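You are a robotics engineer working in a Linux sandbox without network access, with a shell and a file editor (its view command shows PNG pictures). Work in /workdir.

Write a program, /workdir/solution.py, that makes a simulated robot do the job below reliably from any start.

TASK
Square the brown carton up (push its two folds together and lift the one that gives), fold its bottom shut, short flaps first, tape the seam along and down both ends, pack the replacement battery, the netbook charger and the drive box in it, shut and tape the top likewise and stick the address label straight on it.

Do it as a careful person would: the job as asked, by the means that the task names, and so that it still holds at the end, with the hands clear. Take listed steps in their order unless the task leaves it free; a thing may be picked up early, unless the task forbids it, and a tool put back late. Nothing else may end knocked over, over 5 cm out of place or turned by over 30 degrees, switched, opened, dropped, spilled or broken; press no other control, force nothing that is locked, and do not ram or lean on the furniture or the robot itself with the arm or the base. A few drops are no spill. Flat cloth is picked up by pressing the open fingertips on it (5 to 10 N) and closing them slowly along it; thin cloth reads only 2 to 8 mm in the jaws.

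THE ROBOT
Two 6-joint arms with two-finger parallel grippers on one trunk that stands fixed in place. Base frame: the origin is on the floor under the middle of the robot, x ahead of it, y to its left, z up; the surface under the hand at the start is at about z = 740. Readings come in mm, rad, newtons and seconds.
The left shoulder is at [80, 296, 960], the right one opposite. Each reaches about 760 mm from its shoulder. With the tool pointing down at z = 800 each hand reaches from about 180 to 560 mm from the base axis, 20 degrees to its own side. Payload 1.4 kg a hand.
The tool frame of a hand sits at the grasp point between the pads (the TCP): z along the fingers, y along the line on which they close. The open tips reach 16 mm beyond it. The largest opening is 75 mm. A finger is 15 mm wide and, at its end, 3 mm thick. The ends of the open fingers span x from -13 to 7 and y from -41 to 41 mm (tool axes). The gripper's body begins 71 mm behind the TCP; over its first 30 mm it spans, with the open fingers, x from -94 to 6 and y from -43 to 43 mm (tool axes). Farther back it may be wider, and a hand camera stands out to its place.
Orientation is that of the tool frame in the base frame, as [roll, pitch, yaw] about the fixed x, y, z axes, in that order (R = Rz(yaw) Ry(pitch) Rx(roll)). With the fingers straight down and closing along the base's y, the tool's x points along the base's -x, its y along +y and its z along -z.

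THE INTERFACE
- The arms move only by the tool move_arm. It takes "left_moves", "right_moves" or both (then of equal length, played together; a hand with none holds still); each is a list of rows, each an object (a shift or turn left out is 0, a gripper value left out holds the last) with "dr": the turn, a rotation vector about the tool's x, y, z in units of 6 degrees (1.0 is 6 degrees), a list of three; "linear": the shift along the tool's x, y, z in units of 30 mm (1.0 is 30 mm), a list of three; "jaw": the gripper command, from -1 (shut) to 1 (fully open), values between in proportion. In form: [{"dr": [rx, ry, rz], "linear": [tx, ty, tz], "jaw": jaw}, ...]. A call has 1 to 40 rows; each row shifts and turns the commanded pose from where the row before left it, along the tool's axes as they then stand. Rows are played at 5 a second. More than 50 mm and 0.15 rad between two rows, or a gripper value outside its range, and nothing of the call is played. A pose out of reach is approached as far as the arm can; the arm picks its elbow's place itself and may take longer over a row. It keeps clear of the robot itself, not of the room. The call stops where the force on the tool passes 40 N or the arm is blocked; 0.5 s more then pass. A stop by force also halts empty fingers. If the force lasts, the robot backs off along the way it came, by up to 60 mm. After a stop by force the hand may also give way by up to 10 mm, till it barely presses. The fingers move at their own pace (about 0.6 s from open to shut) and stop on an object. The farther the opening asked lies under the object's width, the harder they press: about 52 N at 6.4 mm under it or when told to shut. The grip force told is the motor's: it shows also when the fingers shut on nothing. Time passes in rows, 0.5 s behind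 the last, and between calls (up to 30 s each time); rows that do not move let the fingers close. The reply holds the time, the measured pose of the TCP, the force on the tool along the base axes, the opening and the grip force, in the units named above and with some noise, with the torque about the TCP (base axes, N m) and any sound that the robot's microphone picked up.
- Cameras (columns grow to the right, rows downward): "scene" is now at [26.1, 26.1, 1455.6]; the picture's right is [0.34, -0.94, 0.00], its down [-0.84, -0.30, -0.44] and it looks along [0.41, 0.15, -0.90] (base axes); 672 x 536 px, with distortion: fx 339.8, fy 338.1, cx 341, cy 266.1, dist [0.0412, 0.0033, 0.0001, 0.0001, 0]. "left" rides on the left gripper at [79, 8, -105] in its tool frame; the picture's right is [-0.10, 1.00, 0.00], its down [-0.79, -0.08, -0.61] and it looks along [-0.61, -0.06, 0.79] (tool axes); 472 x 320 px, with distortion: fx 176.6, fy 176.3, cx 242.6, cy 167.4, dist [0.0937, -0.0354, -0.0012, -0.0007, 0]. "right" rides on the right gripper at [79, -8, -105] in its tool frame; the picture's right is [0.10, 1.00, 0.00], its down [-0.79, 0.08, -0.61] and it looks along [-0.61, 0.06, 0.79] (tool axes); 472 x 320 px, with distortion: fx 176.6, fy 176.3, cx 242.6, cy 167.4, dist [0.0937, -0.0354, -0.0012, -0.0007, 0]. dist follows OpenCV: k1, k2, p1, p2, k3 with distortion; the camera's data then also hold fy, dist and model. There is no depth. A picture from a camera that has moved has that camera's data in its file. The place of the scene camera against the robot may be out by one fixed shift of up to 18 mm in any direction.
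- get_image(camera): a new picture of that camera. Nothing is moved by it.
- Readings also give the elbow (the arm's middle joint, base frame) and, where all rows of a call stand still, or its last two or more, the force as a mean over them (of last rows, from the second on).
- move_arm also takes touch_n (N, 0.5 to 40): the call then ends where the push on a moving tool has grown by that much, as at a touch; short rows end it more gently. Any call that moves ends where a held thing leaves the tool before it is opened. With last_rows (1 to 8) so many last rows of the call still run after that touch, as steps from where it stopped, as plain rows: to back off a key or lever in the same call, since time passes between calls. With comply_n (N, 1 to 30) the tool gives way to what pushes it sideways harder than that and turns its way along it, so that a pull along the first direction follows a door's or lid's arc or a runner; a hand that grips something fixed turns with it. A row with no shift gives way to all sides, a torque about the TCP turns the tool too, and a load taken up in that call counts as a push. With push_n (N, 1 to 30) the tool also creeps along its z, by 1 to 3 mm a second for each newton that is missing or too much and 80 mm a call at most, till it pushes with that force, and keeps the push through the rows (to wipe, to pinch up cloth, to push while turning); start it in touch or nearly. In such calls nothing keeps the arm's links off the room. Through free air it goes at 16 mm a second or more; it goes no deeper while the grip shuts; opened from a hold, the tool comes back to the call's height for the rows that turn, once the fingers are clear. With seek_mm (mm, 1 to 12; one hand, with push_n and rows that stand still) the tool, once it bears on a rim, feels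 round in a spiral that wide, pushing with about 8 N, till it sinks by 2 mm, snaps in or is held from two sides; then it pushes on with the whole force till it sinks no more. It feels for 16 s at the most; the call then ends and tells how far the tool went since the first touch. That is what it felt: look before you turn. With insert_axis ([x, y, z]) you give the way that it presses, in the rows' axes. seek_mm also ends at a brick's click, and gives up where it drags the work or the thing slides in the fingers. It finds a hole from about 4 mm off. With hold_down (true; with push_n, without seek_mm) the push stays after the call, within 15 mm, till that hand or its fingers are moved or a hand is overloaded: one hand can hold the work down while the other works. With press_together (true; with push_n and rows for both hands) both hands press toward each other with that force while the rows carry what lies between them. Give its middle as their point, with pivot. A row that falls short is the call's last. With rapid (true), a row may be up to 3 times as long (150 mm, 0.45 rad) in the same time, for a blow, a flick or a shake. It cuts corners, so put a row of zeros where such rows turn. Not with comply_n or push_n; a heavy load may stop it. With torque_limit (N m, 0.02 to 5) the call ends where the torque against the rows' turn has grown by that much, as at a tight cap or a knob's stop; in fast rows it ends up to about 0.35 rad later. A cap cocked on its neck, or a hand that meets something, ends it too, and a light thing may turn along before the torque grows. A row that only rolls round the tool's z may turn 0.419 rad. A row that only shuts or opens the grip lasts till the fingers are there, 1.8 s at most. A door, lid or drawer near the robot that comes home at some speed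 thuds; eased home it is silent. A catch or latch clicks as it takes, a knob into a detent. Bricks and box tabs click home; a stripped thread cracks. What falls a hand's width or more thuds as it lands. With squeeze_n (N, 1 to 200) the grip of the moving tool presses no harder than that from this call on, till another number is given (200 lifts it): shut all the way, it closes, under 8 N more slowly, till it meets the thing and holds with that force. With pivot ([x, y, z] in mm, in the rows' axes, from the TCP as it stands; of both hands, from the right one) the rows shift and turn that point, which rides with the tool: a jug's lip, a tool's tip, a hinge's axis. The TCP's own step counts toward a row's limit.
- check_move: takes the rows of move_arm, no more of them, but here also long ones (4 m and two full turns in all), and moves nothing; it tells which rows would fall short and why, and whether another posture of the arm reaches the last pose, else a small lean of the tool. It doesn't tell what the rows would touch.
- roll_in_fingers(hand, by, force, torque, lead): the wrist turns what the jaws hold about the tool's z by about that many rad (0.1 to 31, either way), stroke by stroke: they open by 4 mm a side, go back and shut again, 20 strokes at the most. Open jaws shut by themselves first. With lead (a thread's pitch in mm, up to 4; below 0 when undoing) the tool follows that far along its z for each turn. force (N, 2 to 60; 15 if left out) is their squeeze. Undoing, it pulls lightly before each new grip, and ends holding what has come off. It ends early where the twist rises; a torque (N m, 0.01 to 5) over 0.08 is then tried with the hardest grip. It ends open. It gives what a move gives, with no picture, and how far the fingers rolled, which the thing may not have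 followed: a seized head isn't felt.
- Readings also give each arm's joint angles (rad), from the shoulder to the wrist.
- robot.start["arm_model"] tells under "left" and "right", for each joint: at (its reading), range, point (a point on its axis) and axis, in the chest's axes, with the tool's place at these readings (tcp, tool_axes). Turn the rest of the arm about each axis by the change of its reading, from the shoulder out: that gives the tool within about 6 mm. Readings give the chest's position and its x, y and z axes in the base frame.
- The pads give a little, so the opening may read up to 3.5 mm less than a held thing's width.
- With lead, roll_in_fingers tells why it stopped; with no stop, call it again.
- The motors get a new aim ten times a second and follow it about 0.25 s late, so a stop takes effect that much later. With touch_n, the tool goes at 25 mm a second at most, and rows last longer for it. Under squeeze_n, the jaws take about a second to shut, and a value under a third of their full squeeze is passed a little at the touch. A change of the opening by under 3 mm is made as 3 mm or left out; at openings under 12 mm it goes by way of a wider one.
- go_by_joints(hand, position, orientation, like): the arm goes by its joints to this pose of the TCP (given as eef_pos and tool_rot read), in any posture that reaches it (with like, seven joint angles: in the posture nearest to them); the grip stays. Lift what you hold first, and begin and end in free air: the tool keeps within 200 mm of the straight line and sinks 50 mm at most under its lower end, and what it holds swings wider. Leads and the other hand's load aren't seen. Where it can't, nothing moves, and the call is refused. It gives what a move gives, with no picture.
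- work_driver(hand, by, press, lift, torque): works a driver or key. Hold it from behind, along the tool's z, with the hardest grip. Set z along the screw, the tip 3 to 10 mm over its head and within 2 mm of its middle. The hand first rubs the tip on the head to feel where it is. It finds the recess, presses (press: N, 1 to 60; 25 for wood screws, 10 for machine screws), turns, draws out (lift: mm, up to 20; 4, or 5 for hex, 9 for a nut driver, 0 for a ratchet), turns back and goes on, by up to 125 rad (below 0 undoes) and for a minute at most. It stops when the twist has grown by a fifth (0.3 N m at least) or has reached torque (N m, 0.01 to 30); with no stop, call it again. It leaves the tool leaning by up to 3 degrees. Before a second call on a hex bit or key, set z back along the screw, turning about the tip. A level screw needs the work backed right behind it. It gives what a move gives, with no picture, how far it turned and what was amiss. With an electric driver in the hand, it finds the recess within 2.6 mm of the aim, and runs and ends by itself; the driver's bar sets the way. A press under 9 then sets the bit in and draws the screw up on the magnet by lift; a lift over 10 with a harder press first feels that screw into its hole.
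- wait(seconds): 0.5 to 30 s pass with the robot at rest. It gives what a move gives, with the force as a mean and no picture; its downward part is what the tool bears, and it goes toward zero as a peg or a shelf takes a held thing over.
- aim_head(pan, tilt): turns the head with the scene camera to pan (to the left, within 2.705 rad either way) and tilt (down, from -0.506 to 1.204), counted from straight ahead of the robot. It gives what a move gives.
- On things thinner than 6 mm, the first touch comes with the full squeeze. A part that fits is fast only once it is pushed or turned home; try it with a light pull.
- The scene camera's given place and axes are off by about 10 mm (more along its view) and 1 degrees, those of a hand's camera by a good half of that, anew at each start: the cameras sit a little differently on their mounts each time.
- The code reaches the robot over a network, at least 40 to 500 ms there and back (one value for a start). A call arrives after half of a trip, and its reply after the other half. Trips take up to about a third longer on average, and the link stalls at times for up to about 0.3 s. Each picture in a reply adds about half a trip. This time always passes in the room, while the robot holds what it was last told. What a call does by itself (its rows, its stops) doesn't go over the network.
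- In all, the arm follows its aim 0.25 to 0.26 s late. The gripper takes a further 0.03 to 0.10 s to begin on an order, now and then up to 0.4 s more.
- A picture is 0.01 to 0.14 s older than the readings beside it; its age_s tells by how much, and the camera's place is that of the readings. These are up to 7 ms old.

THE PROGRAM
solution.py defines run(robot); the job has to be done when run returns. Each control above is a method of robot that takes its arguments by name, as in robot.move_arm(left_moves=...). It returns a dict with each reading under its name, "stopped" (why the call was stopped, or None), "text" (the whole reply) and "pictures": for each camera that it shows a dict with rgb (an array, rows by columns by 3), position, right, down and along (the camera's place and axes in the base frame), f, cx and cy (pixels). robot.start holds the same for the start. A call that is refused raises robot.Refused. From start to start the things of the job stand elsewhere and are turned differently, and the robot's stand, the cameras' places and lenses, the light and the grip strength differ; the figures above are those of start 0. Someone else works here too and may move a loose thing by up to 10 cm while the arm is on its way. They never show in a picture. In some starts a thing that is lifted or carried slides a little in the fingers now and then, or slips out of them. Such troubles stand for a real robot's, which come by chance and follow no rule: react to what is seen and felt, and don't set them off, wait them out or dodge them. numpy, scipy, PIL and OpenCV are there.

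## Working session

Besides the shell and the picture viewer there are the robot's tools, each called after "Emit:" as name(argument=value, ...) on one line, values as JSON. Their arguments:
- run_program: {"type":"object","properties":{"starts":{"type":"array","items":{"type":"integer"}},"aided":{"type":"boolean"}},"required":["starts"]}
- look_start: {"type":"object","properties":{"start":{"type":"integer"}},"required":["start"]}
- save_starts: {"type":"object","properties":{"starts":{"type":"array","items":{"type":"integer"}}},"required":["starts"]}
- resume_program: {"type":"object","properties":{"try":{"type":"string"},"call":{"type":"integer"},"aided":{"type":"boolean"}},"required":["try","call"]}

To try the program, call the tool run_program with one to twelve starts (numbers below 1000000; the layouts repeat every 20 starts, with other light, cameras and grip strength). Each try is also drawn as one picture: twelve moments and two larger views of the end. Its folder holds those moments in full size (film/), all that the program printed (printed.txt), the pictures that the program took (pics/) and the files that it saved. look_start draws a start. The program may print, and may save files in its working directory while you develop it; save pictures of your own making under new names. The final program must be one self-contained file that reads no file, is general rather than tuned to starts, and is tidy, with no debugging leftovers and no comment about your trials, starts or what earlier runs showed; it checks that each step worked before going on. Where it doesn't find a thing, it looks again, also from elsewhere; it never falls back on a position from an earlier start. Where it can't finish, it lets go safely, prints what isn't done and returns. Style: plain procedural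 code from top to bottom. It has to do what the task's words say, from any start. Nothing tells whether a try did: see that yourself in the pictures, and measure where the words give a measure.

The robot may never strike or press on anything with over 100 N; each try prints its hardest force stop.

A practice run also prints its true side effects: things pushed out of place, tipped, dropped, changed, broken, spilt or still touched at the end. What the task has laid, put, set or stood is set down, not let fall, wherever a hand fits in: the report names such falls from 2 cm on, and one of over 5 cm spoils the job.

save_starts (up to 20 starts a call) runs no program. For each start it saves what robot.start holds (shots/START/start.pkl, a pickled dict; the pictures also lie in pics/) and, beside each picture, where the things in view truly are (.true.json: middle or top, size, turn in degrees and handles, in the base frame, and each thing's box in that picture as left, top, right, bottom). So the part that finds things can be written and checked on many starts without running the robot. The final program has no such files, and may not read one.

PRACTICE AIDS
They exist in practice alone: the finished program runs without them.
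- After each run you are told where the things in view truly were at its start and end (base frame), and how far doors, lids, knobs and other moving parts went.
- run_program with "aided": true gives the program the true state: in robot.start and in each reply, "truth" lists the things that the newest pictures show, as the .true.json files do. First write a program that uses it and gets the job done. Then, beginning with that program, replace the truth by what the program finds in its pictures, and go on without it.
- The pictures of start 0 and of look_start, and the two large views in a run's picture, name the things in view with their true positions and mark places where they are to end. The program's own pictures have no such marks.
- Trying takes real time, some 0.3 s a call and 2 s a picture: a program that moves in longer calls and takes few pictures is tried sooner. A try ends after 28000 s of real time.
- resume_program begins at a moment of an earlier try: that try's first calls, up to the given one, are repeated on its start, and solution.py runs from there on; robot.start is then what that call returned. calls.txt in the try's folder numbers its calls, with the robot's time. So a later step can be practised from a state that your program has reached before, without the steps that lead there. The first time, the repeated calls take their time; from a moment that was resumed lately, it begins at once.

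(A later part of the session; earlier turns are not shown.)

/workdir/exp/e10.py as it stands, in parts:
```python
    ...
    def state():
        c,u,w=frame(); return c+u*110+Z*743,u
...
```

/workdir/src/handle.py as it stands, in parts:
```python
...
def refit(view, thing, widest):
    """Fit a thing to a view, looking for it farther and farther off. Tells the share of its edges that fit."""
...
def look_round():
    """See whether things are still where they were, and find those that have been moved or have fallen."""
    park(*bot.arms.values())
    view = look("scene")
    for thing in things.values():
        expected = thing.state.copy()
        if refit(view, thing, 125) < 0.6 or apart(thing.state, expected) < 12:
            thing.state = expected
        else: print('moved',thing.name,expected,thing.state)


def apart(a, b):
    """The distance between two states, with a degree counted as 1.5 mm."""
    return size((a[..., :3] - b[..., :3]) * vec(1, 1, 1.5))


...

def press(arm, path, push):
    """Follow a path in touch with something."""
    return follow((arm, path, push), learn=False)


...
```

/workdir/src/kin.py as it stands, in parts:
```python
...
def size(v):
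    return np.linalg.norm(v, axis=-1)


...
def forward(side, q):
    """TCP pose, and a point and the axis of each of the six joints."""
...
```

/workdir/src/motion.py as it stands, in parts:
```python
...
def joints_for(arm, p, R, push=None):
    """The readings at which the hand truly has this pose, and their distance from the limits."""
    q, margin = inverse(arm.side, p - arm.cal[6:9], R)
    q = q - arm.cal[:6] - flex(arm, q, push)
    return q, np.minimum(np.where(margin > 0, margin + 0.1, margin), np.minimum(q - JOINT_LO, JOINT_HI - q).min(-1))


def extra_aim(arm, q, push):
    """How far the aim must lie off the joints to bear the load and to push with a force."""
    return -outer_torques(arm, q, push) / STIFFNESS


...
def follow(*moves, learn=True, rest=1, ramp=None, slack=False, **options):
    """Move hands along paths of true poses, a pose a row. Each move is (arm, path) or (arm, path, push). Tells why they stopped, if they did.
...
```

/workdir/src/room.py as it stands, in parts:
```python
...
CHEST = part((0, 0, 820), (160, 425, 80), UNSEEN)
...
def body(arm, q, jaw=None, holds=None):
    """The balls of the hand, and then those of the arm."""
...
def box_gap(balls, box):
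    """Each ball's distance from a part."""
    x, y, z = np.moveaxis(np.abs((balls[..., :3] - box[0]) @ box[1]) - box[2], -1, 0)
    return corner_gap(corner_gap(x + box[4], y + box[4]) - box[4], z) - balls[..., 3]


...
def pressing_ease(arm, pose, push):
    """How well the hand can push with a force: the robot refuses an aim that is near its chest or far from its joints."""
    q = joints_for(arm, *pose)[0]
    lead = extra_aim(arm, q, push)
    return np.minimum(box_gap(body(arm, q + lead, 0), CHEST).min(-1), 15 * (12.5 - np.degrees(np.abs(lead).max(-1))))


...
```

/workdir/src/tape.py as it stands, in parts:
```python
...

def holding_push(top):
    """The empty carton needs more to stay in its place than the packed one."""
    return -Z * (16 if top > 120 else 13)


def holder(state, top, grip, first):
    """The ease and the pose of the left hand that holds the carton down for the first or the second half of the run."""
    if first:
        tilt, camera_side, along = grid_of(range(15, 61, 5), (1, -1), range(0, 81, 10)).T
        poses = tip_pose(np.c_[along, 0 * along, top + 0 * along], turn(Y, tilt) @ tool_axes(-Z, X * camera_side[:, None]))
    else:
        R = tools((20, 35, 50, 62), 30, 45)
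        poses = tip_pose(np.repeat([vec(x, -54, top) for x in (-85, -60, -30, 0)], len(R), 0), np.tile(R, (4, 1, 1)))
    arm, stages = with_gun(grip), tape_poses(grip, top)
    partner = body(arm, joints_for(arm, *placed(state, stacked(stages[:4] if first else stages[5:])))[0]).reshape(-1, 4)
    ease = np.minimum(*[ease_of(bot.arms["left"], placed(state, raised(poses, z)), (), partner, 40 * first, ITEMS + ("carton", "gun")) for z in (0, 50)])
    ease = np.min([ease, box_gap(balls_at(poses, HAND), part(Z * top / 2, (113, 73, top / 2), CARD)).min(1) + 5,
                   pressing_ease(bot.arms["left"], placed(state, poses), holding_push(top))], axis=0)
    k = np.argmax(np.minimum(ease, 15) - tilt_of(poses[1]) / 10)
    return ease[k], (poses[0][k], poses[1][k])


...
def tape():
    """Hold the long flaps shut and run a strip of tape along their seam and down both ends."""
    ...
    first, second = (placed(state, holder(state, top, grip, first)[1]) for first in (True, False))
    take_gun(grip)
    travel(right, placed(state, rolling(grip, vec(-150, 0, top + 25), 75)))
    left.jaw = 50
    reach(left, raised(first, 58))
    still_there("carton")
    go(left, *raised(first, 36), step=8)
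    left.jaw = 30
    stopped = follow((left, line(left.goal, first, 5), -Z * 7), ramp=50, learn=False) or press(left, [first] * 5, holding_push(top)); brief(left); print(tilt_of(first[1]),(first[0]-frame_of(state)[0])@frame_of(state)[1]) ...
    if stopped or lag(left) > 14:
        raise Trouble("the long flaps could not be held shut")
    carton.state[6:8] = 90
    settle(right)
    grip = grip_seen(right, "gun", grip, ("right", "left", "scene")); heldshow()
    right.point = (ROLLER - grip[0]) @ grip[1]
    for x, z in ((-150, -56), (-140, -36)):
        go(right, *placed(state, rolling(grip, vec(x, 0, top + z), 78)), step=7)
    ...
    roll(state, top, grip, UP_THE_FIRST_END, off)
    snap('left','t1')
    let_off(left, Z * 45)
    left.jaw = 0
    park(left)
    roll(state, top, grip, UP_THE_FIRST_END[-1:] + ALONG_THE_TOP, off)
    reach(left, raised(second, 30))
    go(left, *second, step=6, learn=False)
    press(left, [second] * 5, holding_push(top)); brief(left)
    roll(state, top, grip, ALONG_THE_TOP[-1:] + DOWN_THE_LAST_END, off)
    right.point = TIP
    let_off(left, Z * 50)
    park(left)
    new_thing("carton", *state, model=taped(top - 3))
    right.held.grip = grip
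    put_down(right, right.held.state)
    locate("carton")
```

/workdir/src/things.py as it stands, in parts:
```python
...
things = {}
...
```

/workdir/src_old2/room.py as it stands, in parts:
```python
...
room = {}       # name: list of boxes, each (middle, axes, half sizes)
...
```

```bash
cd /workdir && python - <<'E'
s=open('src/room.py').read()
s=s.replace('''    """How well the hand can push with a force: the robot refuses an aim that is near its chest or far from its joints."""
    q = joints_for(arm, *pose)[0]
    lead = extra_aim(arm, q, push)
    return np.minimum(box_gap(body(arm, q + lead, 0), CHEST).min(-1), 15 * (12.5 - np.degrees(np.abs(lead).max(-1))))
''','''    """How well the hand can push with a force: the robot refuses an aim that is near its chest or far from the hand."""
    q = joints_for(arm, *pose)[0]
    aim = q + extra_aim(arm, q, push)
    return np.minimum(box_gap(body(arm, aim, 0), CHEST).min(-1), 45 + 4 * size(push) - size(forward(arm.side, aim)[0] - forward(arm.side, q)[0]))
''')
open('src/room.py','w').write(s)
s=open('src/tape.py').read()
s=s.replace('''def holding_push(top):
    """The empty carton needs more to stay in its place than the packed one."""
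    return -Z * (16 if top > 120 else 13)
''','''def holding_push(top, first):
    """At first the flaps too have to be held down. The empty carton needs more than the packed one."""
    return -Z * (9 + 4 * first + 3 * (top > 120))
''').replace("poses), holding_push(top))], axis=0)","poses), holding_push(top, first))], axis=0)")
s=s.replace("press(left, [first] * 5, holding_push(top))","press(left, [first] * 5, holding_push(top, True), slack=True)").replace("press(left, [second] * 5, holding_push(top))","press(left, [second] * 5, holding_push(top, False), slack=True)")
open('src/tape.py','w').write(s)
s=open('src/handle.py').read()
s=s.replace('''def press(arm, path, push):
    """Follow a path in touch with something."""
    return follow((arm, path, push), learn=False)''','''def press(arm, path, push, **options):
    """Follow a path in touch with something."""
    return follow((arm, path, push), learn=False, **options)''')
s=s.replace('''    for thing in things.values():
        expected = thing.state.copy()
        if refit(view, thing, 125) < 0.6 or apart(thing.state, expected) < 12:
            thing.state = expected
''','''    for thing in things.values():
        expected = thing.state.copy()
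        if thing.name == "carton":
            refit(view, thing, 125)
        elif refit(view, thing, 0) > 0.5 or refit(view, thing, 125) < 0.6 or apart(thing.state, expected) < 12:
            thing.state = expected
''')
open('src/handle.py','w').write(s)
E
grep -v "fit leaflet" runs/076_start53/log.txt | cut -c1-180 | sed -n 1,200p | grep -v "^    [lr] p" | head -90
```

```text
   lea[  5. -13.  -0.] fee[  1. -13.  -0.] gun[ -0. -13.  -0.] car[ 4. -7. -1.] dri[ 4. -8. -0.] bat[ 4. -6. -1.] cha[  2. -10.  -0.]
(np.float64(210.0), np.float64(410.0)) {'leaflet': array([704., 105., -92.]), 'feeder': array([ 532., -195.,  -98.]), 'gun': array([ 460., -370.,    2.]), 'carton': array([253.,  9
== checkpoint survey call 61
===== 0 plan the work t 151.5
work [425.  20. 170.] [-57.5  16.1  24.9] 57.81905034568194 15.229851140283174
#64 done c [268.  38. 746.] -74.0 n [96 27  0] 
== checkpoint 1 call 64
===== 1 square the carton up t 170.3
move charger 10 left [500.  38. 109.] [530.  50. 109.] 15.0
take charger left 39.8
   in hand charger ('left',) [0.8] [-4.3 -0.   0.8 -0.1 -0.6  0.1]
#95  charger true [528.0, 62.0, 754.0] 112.0 0 mine [530.2  52.8 111.6]
move drive box 11 left [520. 198.  -5.] [530. 225. -28.] 0.0
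take drive box left 55.0
   in hand drive box ('left',) [1.] [ 1.7 -0.  -2.5  0.   0.3 -0. ]
#124  drive box true [531.0, 230.0, 751.0] 152.0 0 mine [532.  224.6 -28.3]
   fit carton left 0.52 0.55 0.55 [252.8  97.3 -75.8]
#139 slid c [336.  18. 746.] -93.0 n [100  -5   0] 
   fit carton left 0.41 0.38 0.52 [340.   75.4 -92.9]
   fit carton right 0.63 0.68 [346.7  85.  -93.1]
#159 lift c [336.  12. 746.] -94.0 n [100  -7   0] 
#161 lift c [336.  12. 746.] -94.0 n [100  -7   0] 
#163 lift c [336.  12. 746.] -94.0 n [100  -7   0] 
#165 lift c [336.  12. 746.] -94.0 n [100  -7   0] 
#167 th15 c [336.  12. 746.] -94.0 n [100  -7   0] 
#169 th25 c [336.  12. 746.] -94.0 n [100  -7   0] 
#171 th45 c [336.  12. 746.] -94.0 n [100  -7   0] 
#199 lift c [340.  18. 746.] -92.0 n [100  -4   0] 
#201 lift c [342.  18. 748.] -93.0 n [100  -5   1] 
#203 lift c [340.  18. 750.] -93.0 n [100  -5   0] lw:5
#205 lift c [340.  18. 757.] -93.0 n [100  -5   0] lw:10
#207 th15 c [340.  20. 760.] -93.0 n [100  -5   0] lw:13
#209 th25 c [340.  24. 772.] -93.0 n [100  -5   0] lw:23
#211 th45 c [340.  36. 792.] -93.0 n [100  -6   0] lw:42
#213 th70 c [342.  68. 812.] -93.0 n [100  -5   0] lw:77
#215 th90 c [342.  90. 814.] -92.0 n [100  -3   0] ltf:3 lw:95
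#217 th100 c [344.  96. 814.] -92.0 n [100  -4   0] ltf:6 lw:102
#221 over c [348. 136. 793.] -93.0 n [100  -5   0] lw:135
#229 done c [346.  80. 814.] -93.0 n [100  -5   0] lw:90
== checkpoint 2 call 229
===== 2 stand it bottom up t 485.0
   fit charger scene 0.10 0.13 0.31 [573.5  58.3  85.2]
   fit drive box scene 0.70 [538.5 222.8 -27.4]
landing 12.236588408658315 left -1 [410.  60. -90.]
#245 slid c [346.  80. 814.] -93.0 n [100  -5   0] lw:90
move charger 5 left [562.  81. 112.] [555. 325. 112.] 30.0
take charger left 39.8
   in hand charger ('left',) [0.8] [-3.4 -0.2  0.8  0.  -1.4 -0.3]
#271  charger true [550.0, 330.0, 754.0] 114.0 0 mine [553.5 323.4 113.5]
move drive box 2 left [532. 225. -28.] [ 330. -125.   17.] 0.0
take drive box left 54.8
   in hand drive box ('left',) [1.] [-6.2  0.1 -6.1 -0.2 -1.7  0.4]
   fit drive box left 0.55 0.45 0.46 [ 329.4 -124.7   17.3]
#300  drive box true [331.0, -115.0, 751.0] -163.0 0 mine [ 329.4 -124.7   17.3]
   jaw 32 31.6 flap in tool [13. 28. 30.] err [-4.  7. -8.] bbf:12 lw:90
   jaw 0 0.0 flap in tool [  15. -101.   33.] err [ -9.   4. -17.] bbf:12 lw:90
#316 shut c [384.  90. 814.] -94.0 n [100  -8   0] bbf:12 lw:90
0.0
   jaw 60 59.6 flap in tool [16. 35. 24.] err [ -8.   4. -10.] bbf:15 lw:89
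Trouble: the jaws missed the carton's flap
   fit carton scene 0.44 0.64 [386.   79.8 -94.8 161.    3.5  -2.3  -3.1   7.7  -1.2]
moved carton [349.4  73.5 -93.6 161.    2.1   3.8  -4.5   3.1   0.3] [386.   79.8 -94.8 161.    3.5  -2.3  -3.1   7.7  -1.2]
landing 12.236588408658315 left -1 [410.  60. -90.]
   fit carton scene 0.61 0.55 0.38 [393.1  75.9 -94.8 161.    4.9  -2.7  -3.1   7.4  -2.2]
   jaw 32 32.0 flap in tool [12.  9. 31.] err [ 0.  0. -3.] bbf:19 fbf:3 lw:91
   jaw 0 0.0 flap in tool [  10. -114.   31.] err [ -4.   0. -10.] bbf:15 lw:90
#339 shut c [415.  86. 814.] -98.0 n [ 99 -13   0] bbf:15 lw:90
0.0
   jaw 60 59.6 flap in tool [ 7. 25. 21.] err [-3.  1. -7.] bbf:15 lw:90
Trouble: the jaws missed the carton's flap
   fit carton scene 0.38 0.63 0.62 [417.   66.7 -98.3 161.   -1.1   0.3  -4.9  13.6  -4.2]
moved carton [386.   79.8 -94.8 161.    3.5  -2.3  -3.1   7.7  -1.2] [417.   66.7 -98.3 161.   -1.1   0.3  -4.9  13.6  -4.2]
landing 12.236588408658315 left -1 [410.  60. -90.]
   fit carton scene 0.61 0.41 0.36 [422.3  61.  -99.4 161.   -2.1   0.3  -4.9  15.2  -6.4]
   jaw 32 31.8 flap in tool [12.  6. 28.] err [-1.  1. -3.] bbf:20 fbf:3 lw:92
   jaw 0 0.0 flap in tool [   9. -113.   28.] err [ -7.   1. -15.] bbf:16 lw:90
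#363 shut c [442.  81. 814.] -100.0 n [ 98 -18   0] bbf:16 lw:90
0.0
   jaw 60 60.2 flap in tool [10. -6. 23.] err [ 1. -5.  3.] bbf:27 fbf:5 lw:88
Trouble: the jaws missed the carton's flap
Not done 2 stand it bottom up
```

```bash
cd /workdir; wc -l src/*.py; ls runs | tail -20
```

```text
    10 src/cam0.py
    84 src/debug.py
    89 src/edge0.py
   239 src/fold.py
   296 src/handle.py
   115 src/kin.py
   132 src/label.py
    97 src/main.py
   243 src/motion.py
    81 src/motion0.py
   135 src/pack.py
   157 src/room.py
   235 src/square.py
   144 src/survey.py
   174 src/tape.py
   110 src/things.py
    96 src/tip.py
   222 src/vision.py
  2659 total
061_start33
062_start33
063_start33
064_start33
065_start33
066_start33
067_start33
068_start33
069_start33
070_start33
071_start33
072_start33
073_start33
074_start33
075_start33
076_start20
076_start24
076_start25
076_start53
077_start20
```

```bash
cd /workdir; cat src/motion.py src/things.py; cat exp/g1.py; ls runs/077_start20; tail -30 runs/077_start20/log.txt
```

```text
# ---------------------------------------------------------------- moving the soft arms

STICTION = np.radians([0.35, 0.3, 0.38, 1.1, 0.88, 0.85])    # how far a joint's aim must lead it
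GEAR_DRAG = np.radians([0, 0.15, 0.13, 0.3, 0.3, 0])         # and how much farther for each N m that it bears
LAG = vec(0, 0, 0, 1.1, 1.1, 1.1)                            # the wrist trails by this many rows
STIFFNESS = vec(80, 80, 80, 10, 10, 10)                      # N m / rad
FLEX = np.radians([0, 0.03, 0, 0.8, 0.8, 0.8])               # rad / N m, not seen by the readings

TIP = vec(0, 0, 16)                                          # between the fingertips, in the tool's axes
HAND_MIDDLE = vec(-38, 0, -110)

bot = SimpleNamespace(robot=None, reply=None, arms={}, scene_cal=np.zeros(6), table=None)


class Trouble(Exception):
    """A step of the job did not work."""


def call(name, **args):
    reply = getattr(bot.robot, name)(**args)
    take_readings(reply)
    return reply


def take_readings(reply):
    if "left_eef_pos" not in reply:
        return
    bot.reply = reply
    for arm in bot.arms.values():
        p = np.array(reply[arm.side + "_eef_pos"])
        R = Rot.from_euler("xyz", reply[arm.side + "_tool_rot"]).as_matrix()
        told = np.array(reply[arm.side + "_joint angles"])[[0, 1, 3, 4, 5, 6]]
        solved = inverse(arm.side, p, R)[0]
        arm.q = (told + solved) / 2 if np.abs(told - solved).max() < 0.006 else told
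        arm.width = reply[arm.side + "_gripper_width"]
        arm.force = np.array(reply[arm.side + "_ft_force"])


def connect(robot):
    bot.robot = robot
    bot.arms = {side: SimpleNamespace(side=side, bias=np.zeros(6), drive=np.zeros(6), cal=np.zeros(15),
                                      load=None, held=None, holds=(), push=np.zeros(3), point=TIP, jaw=75.0) for side in SIDES}
    take_readings(robot.start)
    for arm in bot.arms.values():
        arm.aim = forward(arm.side, arm.q)[:2]
        arm.goal = pose_of(arm)
    return bot.arms["left"], bot.arms["right"]


def joint_torques(arm, q, force, at):
    """Torques that a force at a tool point puts on the joints."""
    p, R, pts, axes = forward(arm.side, q)
    return (np.cross((p + R @ at)[..., None, :] - pts, force) * axes).sum(-1) / 1000


def outer_torques(arm, q, push):
    """Torques on the joints from what the hand carries and from what it pushes on."""
    torques = joint_torques(arm, q, -push, arm.point) if push.any() else np.zeros(6)
    return torques + joint_torques(arm, q, -Z * arm.load[0], arm.load[1]) if arm.load else torques


def flex(arm, q, push=None):
    own_weight = joint_torques(arm, q, -Z * 9.0, HAND_MIDDLE)
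    return FLEX * (own_weight + outer_torques(arm, q, arm.push if push is None else push))


def true_pose(side, q, cal):
    p, R = forward(side, q + cal[:6])[:2]
    return p + cal[6:9], R


def pose_of(arm):
    """Where the hand truly is."""
    return true_pose(arm.side, arm.q + flex(arm, arm.q), arm.cal)


def joints_for(arm, p, R, push=None):
    """The readings at which the hand truly has this pose, and their distance from the limits."""
    q, margin = inverse(arm.side, p - arm.cal[6:9], R)
    q = q - arm.cal[:6] - flex(arm, q, push)
    return q, np.minimum(np.where(margin > 0, margin + 0.1, margin), np.minimum(q - JOINT_LO, JOINT_HI - q).min(-1))


def extra_aim(arm, q, push):
    """How far the aim must lie off the joints to bear the load and to push with a force."""
    return -outer_torques(arm, q, push) / STIFFNESS


def stiction(arm, q, push):
    p, R, pts, axes = forward(arm.side, q)
    weights = ((10, pts[2], 2), (8, pts[3], 3), (9, p + R @ HAND_MIDDLE, 6))
    own = sum((np.cross(at - pts, -Z * newtons) * axes).sum(-1) / 1000 * (np.arange(6) < joints) for newtons, at, joints in weights)
    return STICTION + GEAR_DRAG * np.abs(own + outer_torques(arm, q, push))


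def pose_at(arm, q):
    q = np.clip(q, JOINT_LO + 0.012, JOINT_HI - 0.012)
    q[2] = max(q[2], 0.36)
    return forward(arm.side, q)[:2]


def aims_for(arm, path, push):
    """For each pose of a path: the aim that makes up for load, friction and lag, the way each joint is driven, and an aim that just bears the load."""
    pushes = [arm.push + (push - arm.push) * min(1, (i + 1) / min(4, len(path))) for i in range(len(path))]
    qs = np.array([joints_for(arm, p, R, force)[0] for (p, R), force in zip(path, pushes)])
    drive, last, aims = arm.drive.copy(), arm.q, []
    speed = np.diff(np.vstack([qs[:1], qs, qs[-1:]]), axis=0)
    for i, q in enumerate(qs):
        moving = np.abs(q - last) > 0.0017
        drive = np.where(moving, np.clip(drive + np.sign(q - last), -1, 1), drive)
        drive = np.where(~moving & (np.abs(drive) < 1) & (drive != arm.drive), np.sign(drive - arm.drive), drive)
        last = np.where(moving, q, last)
        bearing = q + arm.bias + extra_aim(arm, q, pushes[i])
        aims.append((pose_at(arm, bearing + drive * stiction(arm, q, pushes[i]) + LAG * (speed[i] + speed[i + 1]) / 2), drive, pose_at(arm, bearing)))
    return aims


def row_count(a, b):
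    return int(max(1, np.ceil(np.linalg.norm(b[0] - a[0]) / 48), np.ceil(np.linalg.norm(rotvec(a[1].T @ b[1])) / 0.145)))


def blend(a, b, u):
    return a[0] + (b[0] - a[0]) * u, a[1] @ Rot.from_rotvec(rotvec(a[1].T @ b[1]) * u).as_matrix()


def row_between(a, b, jaw):
    return {"linear": (a[1].T @ (b[0] - a[0]) / 30).tolist(),
            "dr": (np.degrees(rotvec(a[1].T @ b[1])) / 6).tolist(), "jaw": float(np.clip(jaw / 37.5 - 1, -1, 1))}


def take_aim(arm, known):
    """Start afresh from where the hand is. Where the robot's aim is unknown, or the hand sags under a load, it is set anew."""
    arm.bias, arm.drive, arm.push = np.zeros(6), np.zeros(6), np.zeros(3)
    arm.aim = forward(arm.side, arm.q + extra_aim(arm, arm.q, arm.push))[:2]
    if arm.load or not known:
        with suppress(bot.robot.Refused):
            call("go_by_joints", hand=arm.side, position=arm.aim[0].tolist(), orientation=Rot.from_matrix(arm.aim[1]).as_euler("xyz").tolist())
    arm.goal = pose_of(arm)


def add_rows(rows, arms, aims, jaws):
    parts = max(row_count(arm.aim, aim) for arm, aim in zip(arms, aims))
    for arm, aim, jaw in zip(arms, aims, jaws):
        poses = [blend(arm.aim, aim, k / parts) for k in range(parts + 1)]
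        rows.setdefault(arm.side + "_moves", []).extend(row_between(a, b, jaw) for a, b in zip(poses, poses[1:]))
        arm.aim = aim


def learn_bias(arm, q_before, aim, drive):
    """Keep what a move has shown of how far the aim must lie off the joints."""
    lead, band = inverse(arm.side, *aim)[0] - arm.q - extra_aim(arm, arm.q, arm.push), stiction(arm, arm.q, arm.push)
    driven = ((arm.q - q_before) * drive > 0.002) | ((joints_for(arm, *arm.goal)[0] - arm.q) * drive > 0.002)
    arm.bias = np.where(driven, lead - drive * band, np.clip(arm.bias, lead - band, lead + band))


def follow(*moves, learn=True, rest=1, ramp=None, slack=False, **options):
    """Move hands along paths of true poses, a pose a row. Each move is (arm, path) or (arm, path, push). Tells why they stopped, if they did.

    The jaws go from the width ramp to their own. The robot takes an arm that ends far from its aim for blocked,
    so with slack, or under a load, a call ends with an aim that leaves the joints to their friction."""
    n = max(len(m[1]) for m in moves) + rest
    arms = [m[0] for m in moves]
    before, plans, rows = [arm.q for arm in arms], [], {}
    slack = slack or any(arm.load for arm in arms)
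    for arm, path, *push in moves:
        push = np.array(push[0], float) if push else arm.push
        plans.append(aims_for(arm, list(path) + [path[-1]] * (n - len(path)), push))
        arm.goal, arm.push = path[-1], push
    for i, steps in enumerate(zip(*plans)):
        jaws = [arm.jaw if ramp is None else np.interp(i, [-1, n - 1 - rest], [ramp, arm.jaw]) for arm in arms]
        add_rows(rows, arms, [step[0] for step in steps], jaws)
        if i < n - 1 and len(rows[arms[0].side + "_moves"]) < 31:
            continue
        if slack:
            for k in (0, 0, 2):
                add_rows(rows, arms, [step[k] for step in steps], jaws)
        reply, rows = call("move_arm", **rows, **options), {}; leadlog(arms,reply)
        stopped = reply["stopped"] or next((reply[key] for key in reply if "out of reach" in key), None)
        if stopped:
            for arm in bot.arms.values() if reply["stopped"] else arms:
                take_aim(arm, reply["stopped"])
            return stopped
    for arm, q, (aim, drive, _) in zip(arms, before, steps):
        arm.drive = drive * (not slack)
        if learn:
            learn_bias(arm, q, aim, drive)
    return None


def eased(n):
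    u = np.arange(1, n + 1) / n
    return u * u * (3 - 2 * u) * 0.6 + u * 0.4


def line(a, b, step=20.0):
    """Poses from a to b, about step mm (or step / 300 rad) apart."""
    size = max(np.linalg.norm(b[0] - a[0]), 300 * np.linalg.norm(rotvec(a[1].T @ b[1])))
    return [blend(a, b, u) for u in eased(int(np.ceil(size / step)) + 1)]


def swing(arm, a, b, step=0.07):
    """Poses from a to b with the joints turning evenly."""
    qa, qb = (inverse(arm.side, p - arm.cal[6:9], R)[0] for p, R in (a, b))
    size = max(np.abs(qb - qa).max(), np.linalg.norm(b[0] - a[0]) / 350)
    poses = [forward(arm.side, qa + (qb - qa) * u)[:2] for u in eased(int(np.ceil(size / step)) + 1)]
    return [(p + arm.cal[6:9], R) for p, R in poses]


def miss(arm):
    p, R = pose_of(arm)
    return np.linalg.norm(p - arm.goal[0]) + 60 * np.linalg.norm(rotvec(R.T @ arm.goal[1]))


def settle(*arms, within=2.0):
    """Correct hands until they are at their goals. What is learnt from a hand that does not come nearer is dropped: it touches something."""
    before = [(arm.bias, miss(arm)) for arm in arms]
    for _ in range(4):
        off = [arm for arm in arms if miss(arm) > within]
        if not off:
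            break
        follow(*[(arm, [arm.goal]) for arm in off], rest=2)
    for arm, (bias, was) in zip(arms, before):
        if miss(arm) > max(within, was * 0.8):
            arm.bias = bias


def go(arm, p, R=None, step=20.0, push=None, **options):
    path = line(arm.goal, (np.array(p, float), arm.goal[1] if R is None else R), step)
    return follow((arm, path) if push is None else (arm, path, push), **options)


def set_jaw(arm, width, **options):
    arm.jaw = width
    return call("move_arm", **{arm.side + "_moves": [row_between(arm.aim, arm.aim, width)] * 2}, **options)


def felt(arm):
    """The force with which the hand pushes at its working point, from how far its joints lag their aims."""
    lead = inverse(arm.side, *arm.aim)[0] - arm.q - arm.bias - extra_aim(arm, arm.q, np.zeros(3))
    lead = lead - arm.drive * stiction(arm, arm.q, arm.push)
    per_newton = np.column_stack([joint_torques(arm, arm.q, e, arm.point) for e in np.eye(3)]) / STIFFNESS[:, None]
    return np.linalg.lstsq(per_newton, lead, rcond=None)[0]

# ---------------------------------------------------------------- the things of the job
# A thing has a state (x, y, turn in degrees, then any angles of its own) and a model: a list of parts, or a
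# function of those angles that gives one. A part is a box with rounded upright edges and a kind of look.

TABLE = 740.0
DARK, WHITE, CARD, RED, BLUE, PAPER, ROLL, UNSEEN = range(8)
HALF = vec(113, 73, 45.5)       # half the squared carton: along the seam, across it, along its walls
FLAP = 70.0
ITEMS = ("battery", "charger", "drive box")
things = {}


def part(middle, half, kind, bevel=0.5, axes=np.eye(3)):
    return np.array(middle, float), axes, np.array(half, float), kind, bevel


MODELS = {
    "battery": [part((0, 0, 9), (93.5, 22.6, 8.4), DARK, 2)],
    "charger": [part((0, 0, 14), (45.5, 19.5, 12.6), DARK, 4)],
    "drive box": [part((0, 0, 11), (50, 28, 11), BLUE)],
    "feeder": [part((0, 5, 36.2), (60, 56, 36.2), DARK, 3), part((0, -25.2, 75), (38.4, 57.5, 0.2), WHITE)],
    "gun": [part((35.4, 9, 29.4), (53.4, 53.4, 24.4), ROLL, 53.4), part((35.2, 9.1, 54.4), (37.3, 37.3, 0.5), RED, 37.3),
            part((-89.2, -18, 29.9), (64.6, 10.1, 14.3), RED, 5), part((141, -50.3, 28), (11.7, 11.7, 27.5), DARK, 11.7),
            part((110, -33, 28), (28, 22, 27), UNSEEN, 15), part((-15, -5, 3), (30, 30, 3), UNSEEN, 10)],
    "leaflet": [part((0, -28, 133), (210, 149, 1), PAPER, 0.5, turn(X, 63))],
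    "carton": [part((140.8, 0, 6.3), (109.8, 116.2, 5.8), CARD), part((-39.6, 0, 3.7), (70.7, 114.6, 3.5), CARD),
               part((30, 79.5, 12), (2.9, 33, 0.1), DARK), part((30, -80, 12), (2.9, 33, 0.1), DARK)],
}


def flap_axes(inward, angle):
    """The way a flap points when it is folded in by an angle, and the way it moves on."""
    c, s = np.cos(np.radians(angle)), np.sin(np.radians(angle))
    return Z * c + inward * s, inward * c - Z * s


DIM = vec(4, 111.5, 71.5, 67, 108, 72, 71, 70, 113)


def hinges(rim):
    """Middle and inward direction of the hinges of the two short and the two long upper flaps."""
    return [(Z * (rim - DIM[0]) - way * DIM[1], way, 0) for way in (X, -X)] + [(Z * rim - way * DIM[2], way, 0) for way in (Y, -Y)]


def standing(state):
    """The opened carton on end: state is the height of its rim, the angles of its upper flaps and its skew."""
    rim, skew, parts = state[0], turn(Z, -state[5]), []
    for k, (hinge, inward, _) in enumerate(hinges(rim)):
        hinge, inward = (hinge, skew @ inward) if k < 2 else (skew @ hinge, inward)
        wall = 2 * (hinge[2] - rim + HALF[2])
        panels = [(hinge, *flap_axes(inward, state[1 + k]), DIM[5 + k // 2], DIM[3 + k // 2]), (hinge, -Z, inward, wall, DIM[7 + k // 2]),
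                  (hinge - Z * wall, -Z, inward, DIM[5 + k // 2], DIM[3 + k // 2])]
        parts += [part(start + along * length / 2, (length / 2, half, 1.5), CARD, axes=axes_of(along, np.cross(face, along), face))
                  for start, along, face, length, half in panels[:2 + int(rim > 120)]]
    return parts


def lying(state):
    """The same carton on its side, with the flaps of its state toward -y and the middle of its lowest wall as its place."""
    shift, over = turn(Z, -state[5]) @ Y * 71.5 + Y * 1.5 - Z * (state[0] - HALF[2]), turn(X, 90)
    return [(over @ (middle + shift), over @ axes, *rest) for middle, axes, *rest in standing(state)]


def taped(rim):
    return standing([rim, 90, 90, 90, 90, 0])


def new_thing(name, *state, model=None):
    things[name] = SimpleNamespace(name=name, state=vec(*state), model=model or MODELS[name])
    return things[name]


def frame_of(state):
    """The place on the table and the axes that a state stands for."""
    return state[..., :3] * vec(1, 1, 0) + Z * TABLE, about(2, np.radians(state[..., 2]))


def placed(state, pose):
    """A pose that is given in the frame of a state, in the base frame."""
    origin, axes = frame_of(state)
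    return origin + apply(axes, pose[0]), axes @ pose[1]


def placed_balls(state, balls):
    origin, axes = frame_of(state)
    return with_radii(origin[..., None, :] + balls[:, :3] @ back(axes), balls[:, 3])


def with_radii(middles, radii):
    return np.concatenate([middles, np.broadcast_to(np.asarray(radii)[:, None], middles.shape[:-1] + (1,))], -1)


def parts_of(thing, state=None):
    state = thing.state if state is None else state
    origin, axes = frame_of(state)
    model = thing.model(state[3:]) if callable(thing.model) else thing.model
    return [(origin + axes @ middle, axes @ own, *rest) for middle, own, *rest in model]


def balls_of(parts, spacing=28):
    """Points all over the surface of some parts, as balls without a radius."""
    balls = []
    for middle, axes, half, _, bevel in parts:
        grid = np.stack(np.meshgrid(*[np.linspace(-1, 1, int(2 * h / spacing) + 2) for h in half]), -1).reshape(-1, 3)
        grid = grid[np.abs(grid).max(1) == 1] * half
        core = np.clip(grid[:, :2], bevel - half[:2], half[:2] - bevel)
        grid[:, :2] = core + (grid[:, :2] - core) * (bevel / np.maximum(size(grid[:, :2] - core), bevel))[:, None]
        balls.append(np.c_[middle + grid @ axes.T, np.zeros(len(grid))])
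    return np.vstack(balls)
def run(robot):
    L,R,_=restore(robot,'076_start20/ck_6'); DBG.aid=True
    carton=things['carton']; carton.state[2]=facing(bot.work,carton.state)[2]; state=carton.state[:3]; top=164
    for tilt,x,y in ((0,300,-120),(30,300,-120),(55,330,230),(30,540,200)):
        Q=tools((tilt,)); Q=Q[ease_of(L,tip_pose(vec(x,y,TABLE+3),Q),('table',),jaw=0).argmax()]; L.jaw=0; pose=tip_pose(vec(x,y,TABLE+3),Q)
        if ease_of(L,pose,('table',))<0: print('skip',tilt,x,y); continue
        reach(L,raised(pose,40)); go(L,*pose,step=6,learn=False)
        for f in range(8,33,3):
            if press(L,[pose]*3,-Z*f): break
        print(tilt,x,y,f); let_off(L,Z*50)
    park(L)
    take_gun(bot.grip)
    travel(R,placed(state,rolling(bot.grip,vec(-170,0,top+25),75)))
    for e in (72,76,80,84):
        for z in (0,10,20,30,40,20):
            go(R,*placed(state,rolling(bot.grip,vec(-150,0,top+z-20),e)),step=7)
        brief(R)
    put_down(R,R.held.state)
calls.txt
film
film.png
leads.txt
log.txt
pics
printed.txt
solution.py
v455_right.pkl
v455_right.png
v490_right.pkl
v490_right.png
v498_right.pkl
v498_right.png
  [400] STOP stopped in row 4 (left hand): the arm was blocked (hand on something outside); the commanded pose is now the measured one
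0 300 -120 29
  [416] STOP stopped in row 4 (left hand): the arm was blocked (hand on something outside); the commanded pose is now the measured one
30 300 -120 32
  [431] STOP stopped in row 4 (left hand): the arm was blocked (hand on something outside); the commanded pose is now the measured one
55 330 230 32
30 540 200 32
take gun right 21.8
  [463] STOP stopped in row 4 (right hand): the arm was blocked; the commanded pose is now the measured one
    r p [ 572.3   42.4 1081.1] err [ 1.8  2.8 -3.1] [-0.   0.3 -0. ] felt [0. 0. 0.] F [ 7.  2. -1.] w 21.8
    r p [ 586.4   35.6 1075.5] err [  4.1   0.4 -10. ] [-0.6  0.7 -0.1] felt [ 0.   0.2 -0. ] F [10.  5. -1.] w 21.8
    r p [ 598.7   31.6 1074.7] err [  4.5   0.9 -11.2] [-0.5  0.9  0.1] felt [ 0.1 -0.  -0. ] F [ 9.  5. -0.] w 21.8
    r p [ 611.9   26.7 1066.8] err [  5.8   0.4 -18.6] [-0.7  1.1 -0.2] felt [0. 0. 0.] F [12.  6.  0.] w 21.8
   in hand gun ('right',) [0.8] [-0.9  0.2  1.8 -0.   2.9  0.2]
#498  gun true [402.0, -260.0, 769.0] 60.0 0 mine [ 401.7 -263.5   59.8]
```

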